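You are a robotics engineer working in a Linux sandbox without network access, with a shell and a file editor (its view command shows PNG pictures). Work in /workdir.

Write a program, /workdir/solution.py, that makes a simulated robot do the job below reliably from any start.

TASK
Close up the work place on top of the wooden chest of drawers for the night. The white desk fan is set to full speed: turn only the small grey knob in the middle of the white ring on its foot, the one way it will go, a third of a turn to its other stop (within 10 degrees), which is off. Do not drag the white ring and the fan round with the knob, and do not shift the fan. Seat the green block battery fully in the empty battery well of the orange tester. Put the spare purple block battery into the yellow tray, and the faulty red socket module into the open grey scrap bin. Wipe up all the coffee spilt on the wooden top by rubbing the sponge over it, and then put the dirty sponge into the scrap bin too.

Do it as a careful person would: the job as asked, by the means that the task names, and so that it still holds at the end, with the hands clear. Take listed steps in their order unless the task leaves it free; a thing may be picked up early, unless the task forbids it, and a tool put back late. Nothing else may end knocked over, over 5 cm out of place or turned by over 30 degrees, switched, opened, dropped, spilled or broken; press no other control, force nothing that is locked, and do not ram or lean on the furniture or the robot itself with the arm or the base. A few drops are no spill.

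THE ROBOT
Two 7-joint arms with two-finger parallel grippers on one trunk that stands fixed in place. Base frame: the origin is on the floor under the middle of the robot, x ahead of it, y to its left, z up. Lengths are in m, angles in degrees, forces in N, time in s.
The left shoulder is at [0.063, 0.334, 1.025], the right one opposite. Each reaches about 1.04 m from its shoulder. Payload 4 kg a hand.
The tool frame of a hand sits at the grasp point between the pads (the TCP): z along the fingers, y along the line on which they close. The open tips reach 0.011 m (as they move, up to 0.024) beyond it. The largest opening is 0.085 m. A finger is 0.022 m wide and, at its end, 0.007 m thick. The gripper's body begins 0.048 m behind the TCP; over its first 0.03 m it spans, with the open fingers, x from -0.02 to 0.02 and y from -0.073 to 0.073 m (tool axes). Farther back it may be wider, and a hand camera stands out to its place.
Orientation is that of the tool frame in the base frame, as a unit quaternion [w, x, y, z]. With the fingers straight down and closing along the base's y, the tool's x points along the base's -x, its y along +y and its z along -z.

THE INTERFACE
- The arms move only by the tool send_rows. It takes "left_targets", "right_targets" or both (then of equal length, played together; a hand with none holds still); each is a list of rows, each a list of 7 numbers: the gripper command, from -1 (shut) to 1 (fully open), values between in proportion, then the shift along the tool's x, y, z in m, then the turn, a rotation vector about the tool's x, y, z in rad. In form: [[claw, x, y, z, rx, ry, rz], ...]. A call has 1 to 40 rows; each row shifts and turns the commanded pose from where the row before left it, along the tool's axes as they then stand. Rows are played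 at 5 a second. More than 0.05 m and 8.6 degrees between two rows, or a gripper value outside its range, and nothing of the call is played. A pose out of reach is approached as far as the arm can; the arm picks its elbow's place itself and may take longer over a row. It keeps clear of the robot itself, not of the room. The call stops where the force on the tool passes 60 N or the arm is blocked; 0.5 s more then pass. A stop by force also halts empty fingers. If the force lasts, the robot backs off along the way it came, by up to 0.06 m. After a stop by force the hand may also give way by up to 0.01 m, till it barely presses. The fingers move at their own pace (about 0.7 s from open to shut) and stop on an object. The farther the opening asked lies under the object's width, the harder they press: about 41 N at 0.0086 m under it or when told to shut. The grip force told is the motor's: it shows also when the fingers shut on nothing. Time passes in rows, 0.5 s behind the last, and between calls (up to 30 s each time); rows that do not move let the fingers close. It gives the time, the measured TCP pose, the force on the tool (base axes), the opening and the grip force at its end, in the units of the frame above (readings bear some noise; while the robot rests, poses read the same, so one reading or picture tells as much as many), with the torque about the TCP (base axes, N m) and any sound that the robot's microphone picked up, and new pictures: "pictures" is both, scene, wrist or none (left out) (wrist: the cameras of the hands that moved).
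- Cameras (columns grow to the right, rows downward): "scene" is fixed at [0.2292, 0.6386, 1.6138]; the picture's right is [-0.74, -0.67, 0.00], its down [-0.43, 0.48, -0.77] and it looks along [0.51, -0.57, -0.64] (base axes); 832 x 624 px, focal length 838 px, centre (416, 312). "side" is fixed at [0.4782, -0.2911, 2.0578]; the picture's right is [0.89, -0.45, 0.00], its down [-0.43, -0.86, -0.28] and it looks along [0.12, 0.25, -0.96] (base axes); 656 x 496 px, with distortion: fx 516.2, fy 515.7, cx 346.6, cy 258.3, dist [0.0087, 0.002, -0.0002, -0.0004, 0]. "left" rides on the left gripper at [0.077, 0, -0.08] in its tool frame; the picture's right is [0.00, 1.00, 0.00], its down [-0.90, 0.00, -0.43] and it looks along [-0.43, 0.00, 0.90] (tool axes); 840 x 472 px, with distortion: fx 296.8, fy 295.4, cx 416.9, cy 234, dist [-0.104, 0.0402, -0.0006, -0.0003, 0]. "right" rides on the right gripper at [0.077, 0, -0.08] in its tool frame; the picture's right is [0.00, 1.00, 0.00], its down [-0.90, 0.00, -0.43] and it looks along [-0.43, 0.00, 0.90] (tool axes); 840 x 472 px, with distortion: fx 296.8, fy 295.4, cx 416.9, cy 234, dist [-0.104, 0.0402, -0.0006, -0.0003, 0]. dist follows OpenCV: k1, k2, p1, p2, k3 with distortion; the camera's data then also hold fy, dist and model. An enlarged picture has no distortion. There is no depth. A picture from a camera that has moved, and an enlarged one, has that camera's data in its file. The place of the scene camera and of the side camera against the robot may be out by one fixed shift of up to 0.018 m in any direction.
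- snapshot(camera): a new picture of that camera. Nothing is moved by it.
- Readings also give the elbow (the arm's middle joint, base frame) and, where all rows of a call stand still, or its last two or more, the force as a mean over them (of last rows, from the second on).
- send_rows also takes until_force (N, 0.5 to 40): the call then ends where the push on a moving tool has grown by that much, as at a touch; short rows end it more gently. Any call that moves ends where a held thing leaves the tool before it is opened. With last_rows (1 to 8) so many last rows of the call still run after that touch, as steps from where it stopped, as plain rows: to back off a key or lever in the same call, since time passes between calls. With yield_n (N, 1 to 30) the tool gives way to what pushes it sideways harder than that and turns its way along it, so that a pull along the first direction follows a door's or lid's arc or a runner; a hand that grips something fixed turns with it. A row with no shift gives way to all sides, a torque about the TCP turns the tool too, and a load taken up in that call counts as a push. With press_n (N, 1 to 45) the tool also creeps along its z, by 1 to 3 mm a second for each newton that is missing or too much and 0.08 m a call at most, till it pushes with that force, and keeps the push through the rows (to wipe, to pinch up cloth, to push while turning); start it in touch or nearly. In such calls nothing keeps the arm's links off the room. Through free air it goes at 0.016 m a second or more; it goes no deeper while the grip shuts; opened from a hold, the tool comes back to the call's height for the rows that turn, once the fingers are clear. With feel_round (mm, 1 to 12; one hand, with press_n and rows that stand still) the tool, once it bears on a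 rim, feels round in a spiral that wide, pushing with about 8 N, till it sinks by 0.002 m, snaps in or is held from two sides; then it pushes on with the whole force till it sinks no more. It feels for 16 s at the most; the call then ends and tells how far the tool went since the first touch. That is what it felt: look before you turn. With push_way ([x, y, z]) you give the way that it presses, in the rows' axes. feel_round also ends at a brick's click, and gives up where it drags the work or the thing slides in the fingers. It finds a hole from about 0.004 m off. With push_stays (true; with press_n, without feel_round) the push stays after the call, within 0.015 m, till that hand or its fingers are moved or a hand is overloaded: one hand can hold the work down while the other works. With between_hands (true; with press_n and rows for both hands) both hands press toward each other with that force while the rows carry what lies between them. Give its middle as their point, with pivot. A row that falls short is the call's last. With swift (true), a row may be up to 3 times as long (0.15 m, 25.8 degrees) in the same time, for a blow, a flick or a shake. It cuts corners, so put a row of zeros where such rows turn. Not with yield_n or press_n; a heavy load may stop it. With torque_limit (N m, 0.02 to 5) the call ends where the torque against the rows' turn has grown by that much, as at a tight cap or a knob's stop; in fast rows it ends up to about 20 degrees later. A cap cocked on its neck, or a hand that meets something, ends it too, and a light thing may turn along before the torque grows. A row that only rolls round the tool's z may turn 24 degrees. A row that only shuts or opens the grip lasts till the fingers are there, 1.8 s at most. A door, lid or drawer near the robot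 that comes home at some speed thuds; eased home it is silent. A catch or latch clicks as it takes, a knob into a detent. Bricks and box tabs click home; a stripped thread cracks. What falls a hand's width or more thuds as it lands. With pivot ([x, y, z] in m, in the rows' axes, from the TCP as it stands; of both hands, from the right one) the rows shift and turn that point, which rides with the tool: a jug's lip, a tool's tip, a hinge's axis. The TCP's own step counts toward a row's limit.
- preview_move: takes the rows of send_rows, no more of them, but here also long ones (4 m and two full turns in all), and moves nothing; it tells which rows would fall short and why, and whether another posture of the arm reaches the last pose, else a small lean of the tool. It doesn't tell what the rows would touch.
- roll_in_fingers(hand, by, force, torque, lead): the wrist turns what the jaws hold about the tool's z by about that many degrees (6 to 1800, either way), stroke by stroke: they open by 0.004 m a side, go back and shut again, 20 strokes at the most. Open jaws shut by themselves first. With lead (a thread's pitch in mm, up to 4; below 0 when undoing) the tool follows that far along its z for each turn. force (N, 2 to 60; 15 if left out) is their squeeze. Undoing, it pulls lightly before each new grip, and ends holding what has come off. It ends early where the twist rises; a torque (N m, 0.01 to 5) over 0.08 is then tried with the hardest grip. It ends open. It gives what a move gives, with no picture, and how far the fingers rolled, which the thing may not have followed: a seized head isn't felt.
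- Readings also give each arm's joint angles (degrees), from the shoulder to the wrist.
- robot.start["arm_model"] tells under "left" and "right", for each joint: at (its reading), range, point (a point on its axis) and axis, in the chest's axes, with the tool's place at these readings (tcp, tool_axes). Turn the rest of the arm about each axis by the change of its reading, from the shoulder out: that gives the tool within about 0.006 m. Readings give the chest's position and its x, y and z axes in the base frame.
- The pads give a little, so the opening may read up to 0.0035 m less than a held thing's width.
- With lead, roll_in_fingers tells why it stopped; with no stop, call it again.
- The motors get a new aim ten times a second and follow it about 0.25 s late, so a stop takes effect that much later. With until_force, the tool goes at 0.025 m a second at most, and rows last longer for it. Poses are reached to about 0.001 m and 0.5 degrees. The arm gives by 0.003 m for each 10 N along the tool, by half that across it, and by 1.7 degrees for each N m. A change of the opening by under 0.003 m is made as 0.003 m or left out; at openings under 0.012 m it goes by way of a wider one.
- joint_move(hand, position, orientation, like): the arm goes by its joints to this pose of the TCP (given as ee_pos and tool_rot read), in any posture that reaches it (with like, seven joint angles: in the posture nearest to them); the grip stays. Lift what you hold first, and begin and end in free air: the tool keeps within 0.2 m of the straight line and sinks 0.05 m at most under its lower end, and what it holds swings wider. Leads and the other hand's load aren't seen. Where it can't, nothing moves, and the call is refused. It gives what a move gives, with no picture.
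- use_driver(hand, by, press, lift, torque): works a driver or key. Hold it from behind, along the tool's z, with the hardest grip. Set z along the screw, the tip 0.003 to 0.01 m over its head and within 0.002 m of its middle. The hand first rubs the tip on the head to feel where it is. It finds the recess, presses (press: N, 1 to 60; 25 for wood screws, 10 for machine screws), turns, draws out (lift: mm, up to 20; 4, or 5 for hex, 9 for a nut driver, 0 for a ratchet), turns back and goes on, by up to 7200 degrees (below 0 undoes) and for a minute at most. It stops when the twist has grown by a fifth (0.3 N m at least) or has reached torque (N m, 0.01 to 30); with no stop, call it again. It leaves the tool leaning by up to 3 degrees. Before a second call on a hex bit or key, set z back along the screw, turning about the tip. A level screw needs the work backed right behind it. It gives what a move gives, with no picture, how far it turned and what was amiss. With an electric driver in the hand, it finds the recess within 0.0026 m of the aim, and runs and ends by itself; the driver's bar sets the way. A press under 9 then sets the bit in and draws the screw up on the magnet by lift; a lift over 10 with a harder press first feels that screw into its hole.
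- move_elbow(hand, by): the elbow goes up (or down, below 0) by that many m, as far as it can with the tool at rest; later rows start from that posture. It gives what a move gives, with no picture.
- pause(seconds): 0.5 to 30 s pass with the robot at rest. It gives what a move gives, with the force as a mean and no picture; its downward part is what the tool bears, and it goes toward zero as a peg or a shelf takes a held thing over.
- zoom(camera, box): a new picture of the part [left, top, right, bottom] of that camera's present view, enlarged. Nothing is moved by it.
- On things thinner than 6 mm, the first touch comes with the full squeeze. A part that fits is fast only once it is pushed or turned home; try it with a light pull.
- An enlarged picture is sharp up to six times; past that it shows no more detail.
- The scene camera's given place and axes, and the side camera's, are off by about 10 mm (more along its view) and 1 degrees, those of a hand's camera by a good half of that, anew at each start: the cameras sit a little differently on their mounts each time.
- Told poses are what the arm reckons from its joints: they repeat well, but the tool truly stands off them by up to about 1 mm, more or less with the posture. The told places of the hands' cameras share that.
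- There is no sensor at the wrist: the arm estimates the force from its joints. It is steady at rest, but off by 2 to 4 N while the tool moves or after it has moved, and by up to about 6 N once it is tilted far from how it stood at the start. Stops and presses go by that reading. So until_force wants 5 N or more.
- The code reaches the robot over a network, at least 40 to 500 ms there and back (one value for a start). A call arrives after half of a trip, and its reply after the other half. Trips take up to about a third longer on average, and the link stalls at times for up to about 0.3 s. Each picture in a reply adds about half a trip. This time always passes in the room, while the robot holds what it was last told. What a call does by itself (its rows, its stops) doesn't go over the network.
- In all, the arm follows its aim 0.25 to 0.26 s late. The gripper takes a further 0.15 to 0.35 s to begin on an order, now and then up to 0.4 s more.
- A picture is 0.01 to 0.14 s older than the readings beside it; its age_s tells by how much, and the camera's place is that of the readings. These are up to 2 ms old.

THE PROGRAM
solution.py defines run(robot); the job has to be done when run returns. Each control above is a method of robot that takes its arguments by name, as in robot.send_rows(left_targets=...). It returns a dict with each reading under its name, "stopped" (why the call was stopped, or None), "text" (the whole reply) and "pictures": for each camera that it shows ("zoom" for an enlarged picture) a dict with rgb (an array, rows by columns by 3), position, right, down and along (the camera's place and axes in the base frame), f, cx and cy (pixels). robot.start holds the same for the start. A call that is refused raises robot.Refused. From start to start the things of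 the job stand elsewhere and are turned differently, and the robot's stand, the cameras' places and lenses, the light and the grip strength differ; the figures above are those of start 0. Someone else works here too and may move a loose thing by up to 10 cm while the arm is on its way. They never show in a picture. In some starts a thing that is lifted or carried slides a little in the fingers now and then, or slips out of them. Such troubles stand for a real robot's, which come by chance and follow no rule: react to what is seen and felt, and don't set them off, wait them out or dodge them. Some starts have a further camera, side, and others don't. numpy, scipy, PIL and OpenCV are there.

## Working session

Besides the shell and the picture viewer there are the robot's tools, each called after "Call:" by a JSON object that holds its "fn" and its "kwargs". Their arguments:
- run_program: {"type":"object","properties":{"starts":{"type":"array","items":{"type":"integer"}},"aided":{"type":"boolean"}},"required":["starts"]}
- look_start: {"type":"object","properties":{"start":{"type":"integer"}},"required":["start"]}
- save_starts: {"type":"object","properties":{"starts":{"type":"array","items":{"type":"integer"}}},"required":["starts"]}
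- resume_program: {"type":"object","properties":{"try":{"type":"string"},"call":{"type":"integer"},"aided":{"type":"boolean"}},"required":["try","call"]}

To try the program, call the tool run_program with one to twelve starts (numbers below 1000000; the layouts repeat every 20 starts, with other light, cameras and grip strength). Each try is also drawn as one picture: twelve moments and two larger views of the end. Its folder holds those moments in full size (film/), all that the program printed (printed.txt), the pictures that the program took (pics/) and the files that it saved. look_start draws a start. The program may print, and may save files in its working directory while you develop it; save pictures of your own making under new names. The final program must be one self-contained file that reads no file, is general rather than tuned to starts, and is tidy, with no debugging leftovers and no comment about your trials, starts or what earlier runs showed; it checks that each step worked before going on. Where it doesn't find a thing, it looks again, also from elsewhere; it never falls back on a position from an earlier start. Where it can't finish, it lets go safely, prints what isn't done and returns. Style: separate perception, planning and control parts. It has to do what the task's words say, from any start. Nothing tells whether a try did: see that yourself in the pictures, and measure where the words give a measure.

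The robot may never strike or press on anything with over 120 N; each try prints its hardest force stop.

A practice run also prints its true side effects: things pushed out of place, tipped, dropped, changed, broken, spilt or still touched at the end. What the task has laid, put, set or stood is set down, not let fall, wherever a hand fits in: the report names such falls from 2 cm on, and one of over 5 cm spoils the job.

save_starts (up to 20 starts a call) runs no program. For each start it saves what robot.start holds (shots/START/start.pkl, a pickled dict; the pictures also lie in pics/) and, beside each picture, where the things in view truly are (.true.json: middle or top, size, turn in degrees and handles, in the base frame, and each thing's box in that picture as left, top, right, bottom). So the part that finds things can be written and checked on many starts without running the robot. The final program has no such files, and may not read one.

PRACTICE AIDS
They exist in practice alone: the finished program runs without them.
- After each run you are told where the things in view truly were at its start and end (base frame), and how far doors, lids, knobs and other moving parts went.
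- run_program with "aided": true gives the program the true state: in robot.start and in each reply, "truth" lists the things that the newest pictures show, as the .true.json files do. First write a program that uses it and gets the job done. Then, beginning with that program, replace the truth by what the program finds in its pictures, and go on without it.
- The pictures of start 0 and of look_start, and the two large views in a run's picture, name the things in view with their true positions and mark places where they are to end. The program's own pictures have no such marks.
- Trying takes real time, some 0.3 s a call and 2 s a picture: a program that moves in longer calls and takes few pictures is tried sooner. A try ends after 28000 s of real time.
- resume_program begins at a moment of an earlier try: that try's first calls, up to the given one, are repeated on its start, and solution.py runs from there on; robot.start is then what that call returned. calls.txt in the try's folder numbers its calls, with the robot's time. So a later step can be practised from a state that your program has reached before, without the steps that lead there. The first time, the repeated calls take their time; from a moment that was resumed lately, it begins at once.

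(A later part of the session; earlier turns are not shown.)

```bash
cd /workdir; wc -l src/*.py dev/*.py; cat src/a_geometry.py
```

```text
   145 src/a_geometry.py
   255 src/b1_views.py
   383 src/b2_things.py
   564 src/c_planning.py
    25 dev/arm.py
   109 dev/base.py
  1347 dev/built.py
    85 dev/cal.py
    38 dev/cal2.py
    24 dev/data.py
    18 dev/e1.py
    22 dev/e2.py
    23 dev/e3.py
    29 dev/e4.py
    30 dev/e5.py
    16 dev/e6.py
    10 dev/g1.py
    18 dev/g2.py
    25 dev/g3.py
    15 dev/g4.py
    34 dev/g5.py
    28 dev/g6.py
    16 dev/grid.py
    13 dev/lay.py
    15 dev/mont.py
    11 dev/show.py
    19 dev/summ.py
    51 dev/survey0.py
     5 dev/t1.py
    37 dev/t2.py
    10 dev/t3.py
    23 dev/t4.py
    14 dev/t5.py
    26 dev/t6.py
    27 dev/t7.py
    29 dev/t8.py
  3539 total
"""Close up the work place: fan off, batteries and module put away, coffee wiped up.

The file has five parts: geometry, perception, planning, control and the job itself.
Lengths are in metres, angles in degrees and forces in newtons. A pose is a 4 x 4 matrix.
"""
import itertools
from dataclasses import dataclass, field, replace

import cv2
import numpy as np
from scipy.ndimage import gaussian_filter1d, minimum_filter1d
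from scipy.optimize import least_squares
from scipy.spatial.transform import Rotation

# ======================================================================================
# Geometry
# ======================================================================================

X, Y, Z = np.eye(3)
FINGERS_DOWN = np.diag([-1.0, 1.0, -1.0])
FULL_OPENING = 0.0853


class Trouble(Exception):
    """A step could not be carried out."""


def spin(axis, degrees):
    """Rotation matrix about an axis; a stack of them for an array of angles."""
    return Rotation.from_rotvec(np.radians(degrees)[..., None] * axis).as_matrix()


def frame(position=(0.0, 0.0, 0.0), rotation=np.eye(3)):
    position = np.asarray(position, float)
    pose = np.zeros(np.broadcast_shapes(position.shape[:-1], rotation.shape[:-2]) + (4, 4))
    pose[..., :3, :3], pose[..., :3, 3], pose[..., 3, 3] = rotation, position, 1.0
    return pose


def upright(x, y, z, yaw=0.0):
    return frame((x, y, z), spin(Z, yaw))


def inverse(pose):
    return np.linalg.inv(pose)


def carry(pose, points):
    """Points given in a frame, as seen from outside it."""
    return np.asarray(points) @ np.swapaxes(pose[..., :3, :3], -1, -2) + pose[..., None, :3, 3]


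def shifted(pose, offset):
    return frame(pose[..., :3, 3] + offset, pose[..., :3, :3])


def backed(pose, distance):
    """A tool pose drawn back along its fingers."""
    return shifted(pose, -np.asarray(distance)[..., None] * pose[..., :3, 2])


def heading(vector):
    return np.degrees(np.arctan2(vector[..., 1], vector[..., 0]))


def direction(degrees):
    angle = np.radians(degrees)
    return np.stack([np.cos(angle), np.sin(angle), np.zeros_like(angle)], -1)


def wrap(degrees, period=360.0):
    return (degrees + period / 2) % period - period / 2


def length(vector):
    return np.linalg.norm(vector, axis=-1)


def angle_between(pose, other):
    return np.degrees(Rotation.from_matrix(pose[:3, :3].T @ other[:3, :3]).magnitude())


def tool_pose(position, yaw, lean=0.0, toward=0.0):
    """Fingers down and turned by yaw, then leant so that they point toward a heading."""
    return frame(position, spin(direction(toward - 90.0), lean) @ spin(Z, yaw) @ FINGERS_DOWN)


def yaw_and_tilt(pose):
    """Splits a tool pose into its yaw and the rotation vector of its lean."""
    fingers = pose[..., :3, 2]
    axis = np.cross(-Z, fingers)
    sine = np.maximum(length(axis), 1e-9)
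    tilt = axis * (np.arctan2(sine, -fingers[..., 2]) / sine)[..., None]
    level = Rotation.from_rotvec(-tilt).as_matrix() @ pose[..., :3, :3] @ FINGERS_DOWN
    return heading(level[..., 0]), tilt


def box_corners(low, high):
    return np.array(list(itertools.product(*zip(low, high))))


def circle(radius, height, count=24):
    return radius * direction(np.arange(count) * 360.0 / count) + height * Z


SHOULDER = {'left': np.array([0.06, 0.33, 1.0247]), 'right': np.array([0.06, -0.33, 1.0247])}
UPPER_ARM, FOREARM, WRIST_TO_TCP = 0.4208, 0.3143, 0.3095
REACH = 0.726


def fingertip(opening):
    """How far the fingertips reach beyond the TCP at an opening."""
    return np.sqrt(0.05715 ** 2 - (opening / 2 - 0.006) ** 2) - 0.03285


def wrist_offset(side, pose):
    return pose[..., :3, 3] - WRIST_TO_TCP * pose[..., :3, 2] - SHOULDER[side]


def elbow_offset(side, pose):
    """The elbow at its highest, from the shoulder."""
    wrist = wrist_offset(side, pose)
    span = length(wrist)[..., None]
    along = wrist / span
    up = Z - along[..., 2:] * along
    cosine = np.clip((UPPER_ARM ** 2 + span ** 2 - FOREARM ** 2) / (2 * UPPER_ARM * span), -1, 1)
    return UPPER_ARM * (cosine * along + np.sqrt(1 - cosine ** 2) * up / length(up)[..., None])


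def winding(side, pose):
    """The tool's yaw counted from the arm's plane; the wrist's stop lies at 0 and 360."""
    return (yaw_and_tilt(pose)[0] - heading(wrist_offset(side, pose))) % 360.0


def interpolate(side, start, end, step=0.04, turn=7.5):
    """Poses from start (left out) to end that turn the wrist the way it can go."""
    (_, tilt0), (_, tilt1) = yaw_and_tilt(start), yaw_and_tilt(end)
    yaw0, yaw1 = (heading(wrist_offset(side, p)) + winding(side, p) for p in (start, end))
    shift = end[:3, 3] - start[:3, 3]
    swing = np.hypot(yaw1 - yaw0, np.degrees(length(tilt1 - tilt0))) * 1.1
    count = int(max(1, np.ceil(length(shift) / step), np.ceil(swing / turn)))
    share = np.arange(1, count + 1)[:, None] / count
    tilt = Rotation.from_rotvec(tilt0 + share * (tilt1 - tilt0)).as_matrix()
    return frame(start[:3, 3] + share * shift,
                 tilt @ spin(Z, yaw0 + share[:, 0] * (yaw1 - yaw0)) @ FINGERS_DOWN)
```

```bash
cd /workdir; cat src/b1_views.py
```

```text
# ======================================================================================
# Perception
# ======================================================================================

TABLE_GUESS = 0.84
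SEARCH_AREA = (0.46, 1.12), (-0.68, 0.68)
WOOD = np.array([190.0, 155.0, 110.0])


def pose_of(reading, side):
    w, x, y, z = reading[side + '_tool_rot']
    return frame(reading[side + '_ee_pos'], Rotation.from_quat([x, y, z, w]).as_matrix())


def camera_axes(picture):
    axes = np.column_stack([picture['right'], picture['down'], picture['along']])
    return Rotation.from_matrix(axes).as_matrix()


class Mount:
    """Where a hand camera sits in its tool frame: as told, and as calibrated."""

    def __init__(self, start, side):
        picture = start['pictures'][side]
        self.told = inverse(pose_of(start, side)) @ frame(picture['position'], camera_axes(picture))
        self.pose = self.told


class View:
    """A picture of a hand camera, with its geometry and its colours balanced on the wood."""

    def __init__(self, picture, position, opening, mount, gains=None):
        self.rgb, self.opening, self.mount = np.ascontiguousarray(picture['rgb']), opening, mount
        self.tool = frame(position, camera_axes(picture) @ mount.told[:3, :3].T)
        self.focal = np.array([picture['f'], picture.get('fy', picture['f'])])
        self.centre = np.array([picture['cx'], picture['cy']])
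        self.dist = np.array(picture.get('dist', np.zeros(5)), float)
        self.size = np.array(self.rgb.shape[1::-1])
        self.open = self._unhidden()
        self.gains = self._balance() if gains is None else gains
        self.colour = cv2.GaussianBlur(self.rgb.astype(np.float32), (0, 0), 0.6) * self.gains
        self.hue, self.sat, self.val = cv2.split(cv2.cvtColor(self.colour / 255, cv2.COLOR_RGB2HSV))

    @property
    def camera(self):
        return self.tool @ self.mount.pose

    @property
    def eye(self):
        return self.camera[:3, 3]

    def flat(self, points):
        """Points on the camera's unit image plane."""
        local = carry(inverse(self.camera), points)
        return local[..., :2] / np.maximum(local[..., 2:], 1e-3)

    def pixels(self, points):
        flat = np.clip(self.flat(points), -30, 30)
        x, y = flat[..., 0], flat[..., 1]
        k1, k2, p1, p2, k3 = self.dist
        r2 = np.minimum(x * x + y * y, 4.0)
        scale = 1 + r2 * (k1 + r2 * (k2 + r2 * k3))
        bent = np.stack([x * scale + 2 * p1 * x * y + p2 * (r2 + 2 * x * x),
                         y * scale + 2 * p2 * x * y + p1 * (r2 + 2 * y * y)], -1)
        return bent * self.focal + self.centre

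    def unbend(self, pixels):
        """Pixels on the camera's unit image plane."""
        bent = ((np.asarray(pixels, float) - self.centre) / self.focal).reshape(-1, 1, 2)
        return cv2.undistortPointsIter(bent, np.eye(3), self.dist, None, None, (3, 20, 1e-7))[:, 0]

    def onto(self, pixels, height):
        """Where the rays through pixels meet a level plane."""
        return meet_level(self.camera, self.unbend(pixels), height)

    def sample(self, image, points):
        at = self.pixels(points).astype(np.float32)
        rows = at.reshape(-1, at.shape[-2], 2)
        values = cv2.remap(image, rows[..., 0], rows[..., 1], cv2.INTER_LINEAR)
        return values.reshape(at.shape[:-1] + image.shape[2:])

    def shows(self, points):
        return self.sample(self.open, points) == 255

    def _unhidden(self):
        """255 where neither the picture's border nor the hand is in the way."""
        mask = np.zeros(self.rgb.shape[:2], np.uint8)
        mask[2:-2, 2:-2] = 255
        for part in hand_outline(self.opening):
            between = np.linspace(part[:, None], part[None, :], 6).reshape(-1, 3)
            outline = np.clip(self.pixels(carry(self.tool, between)), -5000, 5000)
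            cv2.fillConvexPoly(mask, cv2.convexHull(outline.astype(np.int32)), 0)
        return mask

    def _balance(self):
        points = level_grid(TABLE_GUESS, 0.008)
        rgb = self.sample(self.rgb, points)[self.shows(points)].astype(np.float32)
        red, green, blue = rgb.T
        wood = (red > 1.03 * green) & (red < 1.55 * green) & (green > 1.1 * blue) & (green < 2 * blue)
        if wood.sum() < 30:
            return np.ones(3, np.float32)
        return (WOOD / np.median(rgb[wood], axis=0)).astype(np.float32)


def hand_outline(opening):
    """Convex parts that cover what the camera sees of its own hand, in the tool frame."""
    half, tip = opening / 2, fingertip(opening)
    pad = box_corners((-0.0125, half - 0.0015, tip - 0.04), (0.0125, half + 0.009, tip + 0.001))
    back = box_corners((-0.012, half + 0.006, tip - 0.03), (0.012, half + 0.016, tip - 0.01))
    knuckle = box_corners((-0.019, half + 0.002, tip - 0.056), (0.019, half + 0.031, tip - 0.044))
    root = box_corners((-0.02, 0.0, -0.08), (0.021, 0.062, -0.06))
    finger = [np.vstack([pad, back]), np.vstack([back, knuckle]), np.vstack([knuckle, root])]
    return finger + [part * (1, -1, 1) for part in finger]


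def meet_level(camera, flat, height):
    rays = np.column_stack([flat, np.ones(len(flat))]) @ camera[:3, :3].T
    return camera[:3, 3] + rays * (height - camera[2, 3]) / np.minimum(rays[:, 2:], -1e-3)


def level_grid(height, step, area=SEARCH_AREA):
    xs, ys = (np.arange(low, high, step) for low, high in area)
    return np.stack(np.meshgrid(xs, ys, [height], indexing='ij'), -1)[:, :, 0]


def disc(radius):
    return cv2.getStructuringElement(cv2.MORPH_ELLIPSE, (2 * radius + 1,) * 2)


# ---- Hand-eye calibration on the grain of the wood ----

GRAIN_STEP = 0.001


def grain_map(view, grid):
    """The table's fine texture as seen from above, and where the view gives it sharply."""
    grey = np.log(view.sample(cv2.cvtColor(view.colour, cv2.COLOR_RGB2GRAY), grid) + 10)
    grain = cv2.GaussianBlur(grey, (0, 0), 0.9) - cv2.GaussianBlur(grey, (0, 0), 6)
    on_table = view.sample((is_wood(view) | is_coffee(view)).astype(np.float32), grid)
    usable = view.shows(grid) & (length(grid - view.eye) < 0.56)
    usable = cv2.erode(usable.astype(np.uint8), np.ones((31, 31)))
    return grain, usable & (cv2.blur(on_table, (29, 29)) > 0.93)


def match_grain(first, second, half=14, reach=20):
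    """Pairs of map cells that show the same patch of wood."""
    (grain, usable), (other, other_usable) = first, second
    both = np.zeros_like(usable)
    inner = (slice(half + reach + 1, -half - reach - 1),) * 2
    both[inner] = (usable & other_usable)[inner]
    spots = cv2.goodFeaturesToTrack(np.clip(grain, -0.08, 0.08), 160, 0.02, 12, mask=both, blockSize=13)
    pairs = []
    for column, row in ([] if spots is None else spots[:, 0].astype(int)):
        def cut(image, size):
            return image[row - size:row + size + 1, column - size:column + size + 1]
        score = cv2.matchTemplate(cut(other, half + reach), cut(grain, half), cv2.TM_CCOEFF_NORMED)
        i, j = np.unravel_index(score.argmax(), score.shape)
        if score[i, j] < 0.65 or min(i, j) < 1 or max(i, j) >= 2 * reach:
            continue
        s = score[i - 1:i + 2, j - 1:j + 2]
        mixed = (s[2, 2] + s[0, 0] - s[0, 2] - s[2, 0]) / 4
        curve = [[s[2, 1] + s[0, 1] - 2 * s[1, 1], mixed], [mixed, s[1, 2] + s[1, 0] - 2 * s[1, 1]]]
        peak = -np.linalg.pinv(curve) @ [(s[2, 1] - s[0, 1]) / 2, (s[1, 2] - s[1, 0]) / 2]
        if np.abs(peak).max() < 1:
            pairs.append([(row, column), (row + i - reach + peak[0], column + j - reach + peak[1])])
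    return np.array(pairs).reshape(-1, 2, 2)


def calibrate(views):
    """Corrects the mounts so that all views agree on the wood; gives the table's height."""
    grid = level_grid(TABLE_GUESS, GRAIN_STEP)
    maps = [grain_map(view, grid) for view in views]
    matches = []
    for pair in itertools.combinations(range(len(views)), 2):
        cells = match_grain(maps[pair[0]], maps[pair[1]])
        if len(cells) > 5:
            points = grid[0, 0] + GRAIN_STEP * np.pad(cells, ((0, 0), (0, 0), (0, 1)))
            matches.append([(k, views[k].flat(points[:, n])) for n, k in enumerate(pair)])
    if len(matches) < 4:
        raise Trouble('the cameras could not be calibrated on the wood')
    mounts = list(dict.fromkeys(view.mount for view in views))
    spread = np.concatenate([[0.003]] + [[0.005] * 3 + [0.015] * 3] * len(mounts)
                            + [[0.0004] * 3 + [0.001] * 3] * len(views))

    def unpack(x):
        steps = (x * spread)[1:].reshape(-1, 6)
        steps = frame(steps[:, :3], Rotation.from_rotvec(steps[:, 3:]).as_matrix())
        return (TABLE_GUESS + x[0] * spread[0],
                {mount: mount.told @ step for mount, step in zip(mounts, steps)}, steps[len(mounts):])

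    def gaps(x):
        height, poses, errors = unpack(x)
        cameras = [view.tool @ error @ poses[view.mount] for view, error in zip(views, errors)]
        return np.vstack([(meet_level(cameras[i], a, height) - meet_level(cameras[j], b, height))[:, :2]
                          * 0.6 / (cameras[i][2, 3] + cameras[j][2, 3] - 2 * height)
                          for (i, a), (j, b) in matches])

    x = np.zeros(len(spread))
    for scale in (0.008, 0.003, 0.0012, 0.0006, 0.0004):
        weights = 1 / (1 + (length(gaps(x))[:, None] / scale) ** 2) / 0.0004
        x = least_squares(lambda x: np.append(gaps(x) * weights, x), x, max_nfev=3).x
    height, poses, _ = unpack(x)
    for mount in mounts:
        mount.pose = poses[mount]
    return height


# ---- Colours ----

def hue_in(view, low, high):
    return (view.hue - low) % 360 < (high - low) % 360


def is_wood(view):
    least = np.clip(0.62 - 0.6 * view.val, 0.12, 0.32)
    return hue_in(view, 22, 55) & (view.sat > least) & (view.sat < 0.6)


def is_coffee(view):
    return hue_in(view, 14, 38) & (view.sat > 0.6) & (view.val < 0.62)


def is_orange(view):
    return hue_in(view, 16, 32) & (view.sat > 0.6)


def is_yellow(view):
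    return hue_in(view, 41, 64) & (view.sat > 0.66)


def is_red(view):
    return hue_in(view, -25, 19) & (view.sat > 0.3)


def is_green(view):
    return hue_in(view, 70, 185) & (view.sat > 0.22)


def is_purple(view):
    return hue_in(view, 245, 358) & (view.sat > 0.18) & (view.sat < 0.62 + (view.hue < 330))


def is_black(view):
    return (view.sat < 0.4) & (view.val < 0.45)


def is_white(view):
    return (view.sat < 0.24) & (view.val > 0.45)


def is_grey(view):
    wall = hue_in(view, 80, 150) & (view.sat > 0.11) & (view.val > 0.33)
    return (view.sat < 0.3) & (view.val < 0.75) & ~wall
```

```bash
cd /workdir; cat src/b2_things.py
```

```text
# ---- Silhouettes and models ----

BEARINGS = direction(np.arange(48) * 7.5)[:, :2]


def slab(low, high, rounding=0.0):
    """Outline points of a box whose upright edges are rounded."""
    inset = np.array([rounding, rounding, 0.0])
    corners = box_corners(low + inset, high - inset)
    outward = heading(np.sign(corners - corners.mean(axis=0)))
    return (corners[:, None] + rounding * direction(outward[:, None] + (-45, -15, 15, 45))).reshape(-1, 3)


def line(start, end):
    """An edge of a model, as three short pieces of eight points each."""
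    return np.linspace(start, end, 28)[2:-2].reshape(3, 8, 3)


def rectangle(low, high, height):
    corners = box_corners((*low, height), (*high, height))[[0, 2, 6, 4]]
    return np.vstack([line(a, b) for a, b in zip(corners, np.roll(corners, -1, axis=0))])


def ring(radius, height):
    return circle(radius, height, 128).reshape(16, 8, 3)


@dataclass(frozen=True, eq=False)
class Kind:
    """What a thing looks like. Its frame lies in the middle of its bounding box."""
    name: str
    size: tuple
    colour: object
    outline: np.ndarray
    tolerance: float = 0.003


def with_label(colour):
    """A battery's colour together with the white print that lies beside it."""
    def mask(view):
        coloured = colour(view)
        apart = cv2.distanceTransform((~coloured).astype(np.uint8), cv2.DIST_L2, 3)
        beside = apart < 0.012 * view.focal[0] / (view.eye[2] - TABLE_GUESS)
        return coloured | beside & (view.sat < 0.22)
    return mask


BATTERY_SIZE = (0.048, 0.026, 0.017)
BATTERY_BODY = slab((-0.0215, -0.013, -0.0085), (0.024, 0.013, 0.0085), 0.0015)
BATTERY_EDGES = np.vstack([rectangle((-0.021, -0.0127), (0.0237, 0.0127), 0.0083),
                           line((-0.0103, -0.012, 0.0085), (-0.0103, 0.012, 0.0085))])
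GREEN = Kind('green battery', BATTERY_SIZE, with_label(is_green), BATTERY_BODY)
PURPLE = Kind('purple battery', BATTERY_SIZE, with_label(is_purple), BATTERY_BODY)
MODULE = Kind('red module', (0.045, 0.022, 0.019), is_red,
              slab((-0.0225, -0.011, -0.0095), (0.0225, 0.011, 0.007), 0.003))
SPONGE = Kind('sponge', (0.09, 0.06, 0.032), is_green,
              slab((-0.045, -0.03, 0.008), (0.045, 0.03, 0.016), 0.008), 0.004)
TRAY = Kind('tray', (0.12, 0.09, 0.016), is_yellow,
            slab((-0.06, -0.045, -0.008), (0.06, 0.045, 0.008), 0.008), 0.004)
TESTER = Kind('tester', (0.13, 0.096, 0.035), is_orange,
              slab((-0.065, -0.048, -0.0175), (0.065, 0.048, 0.0175), 0.005), 0.004)
BIN = Kind('scrap bin', (0.15, 0.235, 0.125), is_grey,
           np.vstack([slab((-0.075, -0.1175, 0.06), (0.075, 0.1175, 0.0625), 0.002),
                      slab((-0.069, -0.111, -0.06), (0.069, 0.111, 0.0), 0.004)]), 0.008)
BIN_RIM = rectangle((-0.074, -0.1165), (0.074, 0.1165), 0.0625)[:9]
WELL = frame((-0.031, 0.025, 0.011))
WELL_RIM = rectangle((-0.0567, 0.0103), (-0.0053, 0.0397), 0.0175)
PANEL_RIM = rectangle((-0.0586, -0.0424), (0.0604, 0.0066), 0.0178)
KNOB_RADIUS, KNOB_HEIGHT, FOOT_RADIUS, KNOB_TO_FOOT = 0.016, 0.036, 0.1, 0.055
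KNOB_EDGES = np.vstack([ring(0.017, 0.0), ring(KNOB_RADIUS, 0.011),
                        rectangle((-0.0155, -0.0045), (0.0155, 0.0045), 0.0235)])


@dataclass
class Silhouette:
    """How far a blob reaches along each bearing, and where it may go on unseen."""
    view: View
    reach: np.ndarray
    cut: np.ndarray

    def misfit(self, points):
        gap = (self.view.flat(points) @ BEARINGS.T).max(axis=0) - self.reach
        distance = length(points.mean(axis=0) - self.view.eye)
        depth = (points.mean(axis=0) - self.view.eye) @ self.view.camera[:3, 2]
        return np.where(self.cut, 0.3 * np.minimum(gap, 0), gap) * depth * depth / distance


def region(view, points, margin=0.0):
    """The part of a picture that the hull of some points covers, widened by a margin."""
    mask = np.zeros(view.open.shape, np.uint8)
    local = carry(inverse(view.camera), points)
    if local[:, 2].min() > 0.02:
        hull = cv2.convexHull(view.flat(points).astype(np.float32))[:, 0]
        rim = np.linspace(hull, np.roll(hull, 1, axis=0), 5).reshape(-1, 1, 2)
        rim = (rim + margin / local[:, 2].mean() * BEARINGS[::4]).reshape(-1, 2)
        outline = view.pixels(carry(view.camera, np.column_stack([rim, np.ones(len(rim))])))
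        cv2.fillConvexPoly(mask, cv2.convexHull(np.clip(outline, -9000, 9000).astype(np.int32)), 1)
    return mask > 0


def silhouette(view, mask, points, margin, known):
    """The blob of a colour mask where a thing is expected; known tells where the mask counts."""
    expected = region(view, points)
    usable = (region(view, points, margin) & known & (view.open > 0)).astype(np.uint8)
    blob = cv2.morphologyEx(usable & mask, cv2.MORPH_OPEN, np.ones((2, 2), np.uint8), anchor=(0, 0))
    blob = np.roll(blob, (1, 1), (0, 1))
    count, labels, stats, _ = cv2.connectedComponentsWithStats(blob)
    inside = np.bincount(labels[expected], minlength=count)
    keep = (inside > 0.4 * stats[:, cv2.CC_STAT_AREA]) & (inside > 0.02 * inside[1:].sum())
    keep[0] = False
    if inside[keep].sum() < max(25, 0.2 * expected.sum()):
        return None
    contours, _ = cv2.findContours(keep[labels].astype(np.uint8), cv2.RETR_EXTERNAL, cv2.CHAIN_APPROX_NONE)
    rim = np.vstack(contours)[:, 0]
    along = view.unbend(rim) @ BEARINGS.T
    pixel = 1 / view.focal[0]
    at_edge = cv2.erode(usable, np.ones((5, 5)))[rim[:, 1], rim[:, 0]] == 0
    reach = along.max(axis=0)
    cut = along[at_edge].max(axis=0, initial=-np.inf) > reach - 0.7 * pixel
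    return Silhouette(view, reach + 0.35 * pixel, cut)


def fit(parts, place, freedom=3):
    """The pose place(x) that fits outlines to their silhouettes best, and the misfit left."""
    def misfit(x):
        pose = place(x)
        return np.concatenate([shape.misfit(carry(pose, outline)) for outline, shape in parts])

    found = least_squares(misfit, np.zeros(freedom), x_scale=0.01, loss='soft_l1', f_scale=0.0008, max_nfev=25)
    whole = ~np.concatenate([shape.cut for _, shape in parts])
    left = np.minimum(np.abs(found.fun), 0.012)
    return place(found.x), left.sum() / whole.sum() if whole.sum() >= 16 else np.inf


def sliding(pose):
    """Poses that a thing can take by sliding and turning on a level top."""
    return lambda x: frame(pose[:3, 3] + (x[0], x[1], 0), spin(Z, 1500 * x[2]) @ pose[:3, :3])


def snap(views, pieces, place, span):
    """The pose place(x), with x within a span, that lays a model's edges on colour steps.

    Also gives how well they fit, from 0 to 1.
    """
    trials = np.array(list(itertools.product(np.linspace(-1, 1, 21), repeat=3)))
    centre, span, quality = np.zeros(3), np.array(span), 0.0
    for _ in range(2):
        points = carry(place(centre), pieces)
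        middle = points.mean(axis=1)
        moves = np.array([carry(place(centre + step), pieces.mean(axis=1)) - middle for step in np.diag(span)])
        score, count = np.zeros(len(trials)), 0
        for view in views:
            normal = np.cross(points[:, -1] - points[:, 0], middle - view.eye)
            normal /= length(normal)[:, None]
            slopes = np.einsum('kpi,pi->pk', moves, normal)
            offsets = np.linspace(-1, 1, 81) * max(np.abs(slopes).sum(axis=1).max(), 0.003)
            across = points[:, :, None] + offsets[:, None] * normal[:, None, None]
            shown = view.shows(across).all(axis=1)
            profile = np.log(view.sample(view.colour, across) + 25).mean(axis=1)
            steps = length(gaussian_filter1d(profile, 1.5, axis=1, order=1)) * minimum_filter1d(shown, 7)
            steps /= steps.max(axis=1, keepdims=True) + 0.008
            for step, slope in zip(steps[shown[:, 40]], slopes[shown[:, 40]]):
                score += np.sqrt(np.interp(trials @ slope, offsets, step))
                count += 1
        if count < len(pieces) / 3:
            return place(centre), 0.0
        centre, span = centre + trials[score.argmax()] * span, span / 5
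        quality = (score.max() / count) ** 2
    return place(centre), quality


@dataclass
class Table:
    height: float
    low: np.ndarray
    high: np.ndarray

    def grid(self, above, step):
        return level_grid(self.height + above, step, list(zip(self.low - 0.01, self.high + 0.01)))

    def seen_in(self, view):
        """The pixels that have the table's top behind them."""
        top = box_corners((*self.low, 0), (*self.high, 0))[[0, 2, 6, 4]] + self.height * Z
        rim = np.concatenate([np.linspace(a, b, 60) for a, b in zip(top, np.roll(top, -1, axis=0))])
        flat = view.flat(rim)
        ahead = np.column_stack([flat / np.maximum(1, length(flat) / 3)[:, None], np.ones(len(rim))])
        mask = np.zeros(view.open.shape, np.uint8)
        return cv2.fillPoly(mask, [view.pixels(carry(view.camera, ahead)).astype(np.int32)], 1) > 0


def votes(views, masks, grid):
    """For each grid point, the share of the views on it in which it has a colour."""
    seen = [view.shows(grid) for view in views]
    hits = sum(shown * view.sample(mask.astype(np.float32), grid) for view, mask, shown in zip(views, masks, seen))
    return (hits / np.maximum(sum(seen), 1)).astype(np.float32)


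def peaks(score, grid, least, apart, count=3):
    score, found = score.copy(), []
    while len(found) < count and score.max() > least:
        found.append(grid[np.unravel_index(score.argmax(), score.shape)])
        score[length(grid - found[-1]) < apart] = 0
    return found


def find_table(views, height):
    grid = level_grid(height, 0.003)
    wood = votes(views, [is_wood(view) | is_coffee(view) for view in views], grid) > 0.78
    wood = cv2.morphologyEx(wood.astype(np.uint8), cv2.MORPH_OPEN, disc(2))
    _, labels, stats, _ = cv2.connectedComponentsWithStats(wood)
    if len(stats) < 2:
        raise Trouble('the wooden top was not found')
    top = labels == 1 + stats[1:, cv2.CC_STAT_AREA].argmax()
    front = np.argmax(top.sum(1) > 0.7 * top.sum(1).max())
    rows, columns = (np.flatnonzero(line > 0.1 * line.max()) for line in (top.sum(1), top.sum(0)))
    return Table(height, grid[front, columns[0], :2], grid[rows[-1], columns[-1], :2])


def refine(kind, views, masks, known, poses, margins):
    """Fits a thing from the best of some first guesses; gives its pose and the misfit."""
    hull = np.vstack([carry(pose, kind.outline) for pose in poses])
    best = poses[0], np.inf
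    for margin in margins:
        shapes = [silhouette(view, mask, hull, margin, where) for view, mask, where in zip(views, masks, known)]
        parts = [(kind.outline, shape) for shape in shapes if shape]
        if not parts:
            return best[0], np.inf
        best = min((fit(parts, sliding(pose)) for pose in poses), key=lambda result: result[1])
        poses, hull = [best[0]], carry(best[0], kind.outline)
    return best


def resting(kind, spot, level, rotation):
    """The pose of a thing that lies on a level with its coloured part over a spot."""
    rise = np.abs(rotation[2]) @ kind.size / 2
    middle = rotation @ kind.outline.mean(axis=0)
    return frame((spot[0] - middle[0], spot[1] - middle[1], level + rise), rotation)


def closest(views, point, count):
    """The views that show a point largest."""
    showing = [view for view in views if view.shows(point[None])[0]]
    return sorted(showing, key=lambda view: length(view.eye - point) / view.focal[0])[:count]


def marked_end(pose, views, mask, patch):
    """Turns a pose half round if a mark lies at its other end."""
    def share(candidate):
        points = carry(candidate, patch)[:, None]
        return votes(views, [mask(view) for view in views], points).mean()
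    return max(pose, frame(pose[:3, 3], spin(Z, 180.0) @ pose[:3, :3]), key=share)


def sharpen(kind, pose, views):
    """Tells a thing's two ends apart and sets it on its edges where that matters."""
    views = closest(views, pose[:3, 3], 3)
    if kind is TESTER:
        pose = marked_end(pose, views, is_black, box_corners((-0.05, -0.035, 0.0175), (0.05, -0.03, 0.0175)))
        return snap(views, np.vstack([WELL_RIM, PANEL_RIM]), sliding(pose), (0.003, 0.003, 0.002))[0]
    if kind is BIN:
        ends = pose, pose @ upright(0, 0, 0, 180)
        return max((snap(views, BIN_RIM, sliding(end), (0.014, 0.014, 0.004)) for end in ends),
                   key=lambda result: result[1])[0]
    if kind.size is BATTERY_SIZE and pose[2, 2] > 0.9:
        body = pose @ frame((0.00125, 0, 0))
        band = slab((-0.02, -0.009, 0.0085), (-0.014, 0.009, 0.0085), 0.002)
        pose = marked_end(body, views, lambda view: view.val * (1 - view.sat), band) @ frame((-0.00125, 0, 0))
        return snap(views, BATTERY_EDGES, sliding(pose), (0.003, 0.003, 0.004))[0]
    return pose


def locate(kind, views, table, ignore=(), near=None):
    """Finds a thing on the top, or near a place; ignore holds outlines of things of like colour."""
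    known = [table.seen_in(view) | (kind is BIN) for view in views]
    masks = [kind.colour(view) & where for view, where in zip(views, known)]
    for mask, view in zip(masks, views):
        for points in ignore:
            mask &= ~region(view, points, 0.004)
    grid = table.grid(kind.size[2] / 2 + kind.outline[:, 2].mean(), 0.003)
    span = np.sqrt(kind.size[0] * kind.size[1])
    score = cv2.GaussianBlur(votes(views, masks, grid), (0, 0), span / 4 / 0.003)
    if near is not None:
        score[length(grid - near) > 0.16] = 0
    results = []
    for spot in peaks(score, grid, 0.25, span):
        poses = [resting(kind, spot, table.height, spin(Z, yaw)) for yaw in (0, 45, 90, 135)]
        results.append(refine(kind, views, masks, known, poses, (0.01, 0.008, 0.005)))
    pose, misfit = min(results, key=lambda result: result[1], default=(None, np.inf))
    LAST[0] = misfit
    return sharpen(kind, pose, views) if misfit < kind.tolerance else None
LAST = [0]


# ---- The fan, the coffee and what else is in the way ----

def fit_knob(views, place):
    """The knob's frame, with x along its fin, from a guess of its place."""
    views = closest(views, place, 2)
    pose, quality = max((snap(views, KNOB_EDGES, sliding(upright(*place, yaw)), (0.005, 0.005, 0.008))
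                         for yaw in range(0, 180, 20)), key=lambda result: result[1])
    LAST[0] = quality/1000
    return pose if quality > 0.2 else None


def find_fan(views, table):
    """The fan's frame: under its knob, with x from the knob to the middle of the foot."""
    grid = table.grid(KNOB_HEIGHT + 0.01, 0.003)
    dull = [view.sat < 0.24 for view in views]
    share = votes(views, dull, grid)
    light = votes(views, [view.val * mask for view, mask in zip(views, dull)], grid)
    around = cv2.erode(cv2.blur(light, (3, 3)), disc(11) & ~np.pad(disc(10), 1))
    score = (around - cv2.blur(light, (5, 5))) * (cv2.erode(share, disc(9)) > 0.7)
    for spot in peaks(score, grid, 0.04, 0.05):
        knob = fit_knob(views, np.append(spot[:2], table.height + KNOB_HEIGHT))
        if knob is None:
            continue
        under = np.append(knob[:2, 3], table.height)
        ways = np.arange(0.0, 360.0, 1.0)
        rims = under + KNOB_TO_FOOT * direction(ways)[:, None] + 0.008 * Z
        white = [is_white(view) for view in views]
        inside, outside = (votes(views, white, rims + circle(FOOT_RADIUS + margin, 0.0, 60)).mean(axis=1)
                           for margin in (-0.005, 0.005))
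        return frame(under, spin(Z, ways[gaussian_filter1d(inside - outside, 3, mode='wrap').argmax()]))
    return None


def knob_angle(knob, fan):
    """How far the knob has still to turn, counter-clockwise, till its fin points at off."""
    return float(wrap(heading(fan[:, 0]) - heading(knob[:, 0]) - 60.0, 180.0) + 60.0)


def cover(cells, height):
    """The smallest upright box around some points on the table: its frame and its size."""
    (x, y), (long, wide), yaw = cv2.minAreaRect(cells[:, :2].astype(np.float32))
    return upright(x, y, cells[0, 2] + height / 2, yaw), (long + 0.004, wide + 0.004, height)


def within(pose, size, points, margin=0.0):
    """Which points lie over the footprint of a box."""
    return (np.abs(carry(inverse(pose), points)[..., :2]) < np.array(size[:2]) / 2 + margin).all(axis=-1)


def blobs(mask, grid, least_area):
    count, labels = cv2.connectedComponents(mask.astype(np.uint8))
    cell = length(grid[1, 0] - grid[0, 0]) ** 2
    return [cells for cells in (grid[labels == k] for k in range(1, count)) if len(cells) * cell > least_area]


def find_clutter(views, table, footprints):
    """Boxes over the large flat things on the top that the job leaves alone."""
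    grid = table.grid(0.0, 0.003)
    covered = votes(views, [~(is_wood(view) | is_coffee(view)) for view in views], grid) > 0.85
    covered &= ((grid[..., :2] > table.low + 0.01) & (grid[..., :2] < table.high - 0.01)).all(axis=-1)
    for pose, size, margin in footprints:
        covered &= ~within(pose, size, grid, margin)
    covered = cv2.morphologyEx(covered.astype(np.uint8), cv2.MORPH_OPEN, disc(1))
    return [cover(cells, 0.022) for cells in blobs(covered, grid, 0.006)]


def find_tray_contents(views, tray):
    """Boxes over what already lies in the tray."""
    grid = carry(tray, level_grid(-0.004, 0.001, ((-0.05, 0.05), (-0.036, 0.036))))
    views = closest(views, tray[:3, 3], 3)
    other = votes(views, [(view.sat < 0.62) for view in views], grid) > 0.6
    other = cv2.morphologyEx(other.astype(np.uint8), cv2.MORPH_CLOSE, disc(3))
    return [cover(cells - 0.002 * Z, 0.006) for cells in blobs(other, grid, 2e-5)]


def find_coffee(views, table, ignore):
    """The points of the top that are wet with coffee; ignore holds outlines of things."""
    grid = table.grid(0.0, 0.002)
    wet, seen = 0, 0
    for view in views:
        clear = np.ones(view.open.shape, bool)
        for points in ignore:
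            clear &= ~region(view, points, 0.003)
        shown = view.shows(grid) & (view.sample(clear.astype(np.uint8), grid) > 0)
        shown = shown / length(grid - view.eye) ** 2
        wet, seen = wet + shown * view.sample(is_coffee(view).astype(np.float32), grid), seen + shown
    on_top = ((grid[..., :2] > table.low + 0.004) & (grid[..., :2] < table.high - 0.004)).all(axis=-1)
    return np.vstack([np.zeros((0, 3))] + blobs((wet > 0.5 * seen) & on_top, grid, 1.5e-5))
```

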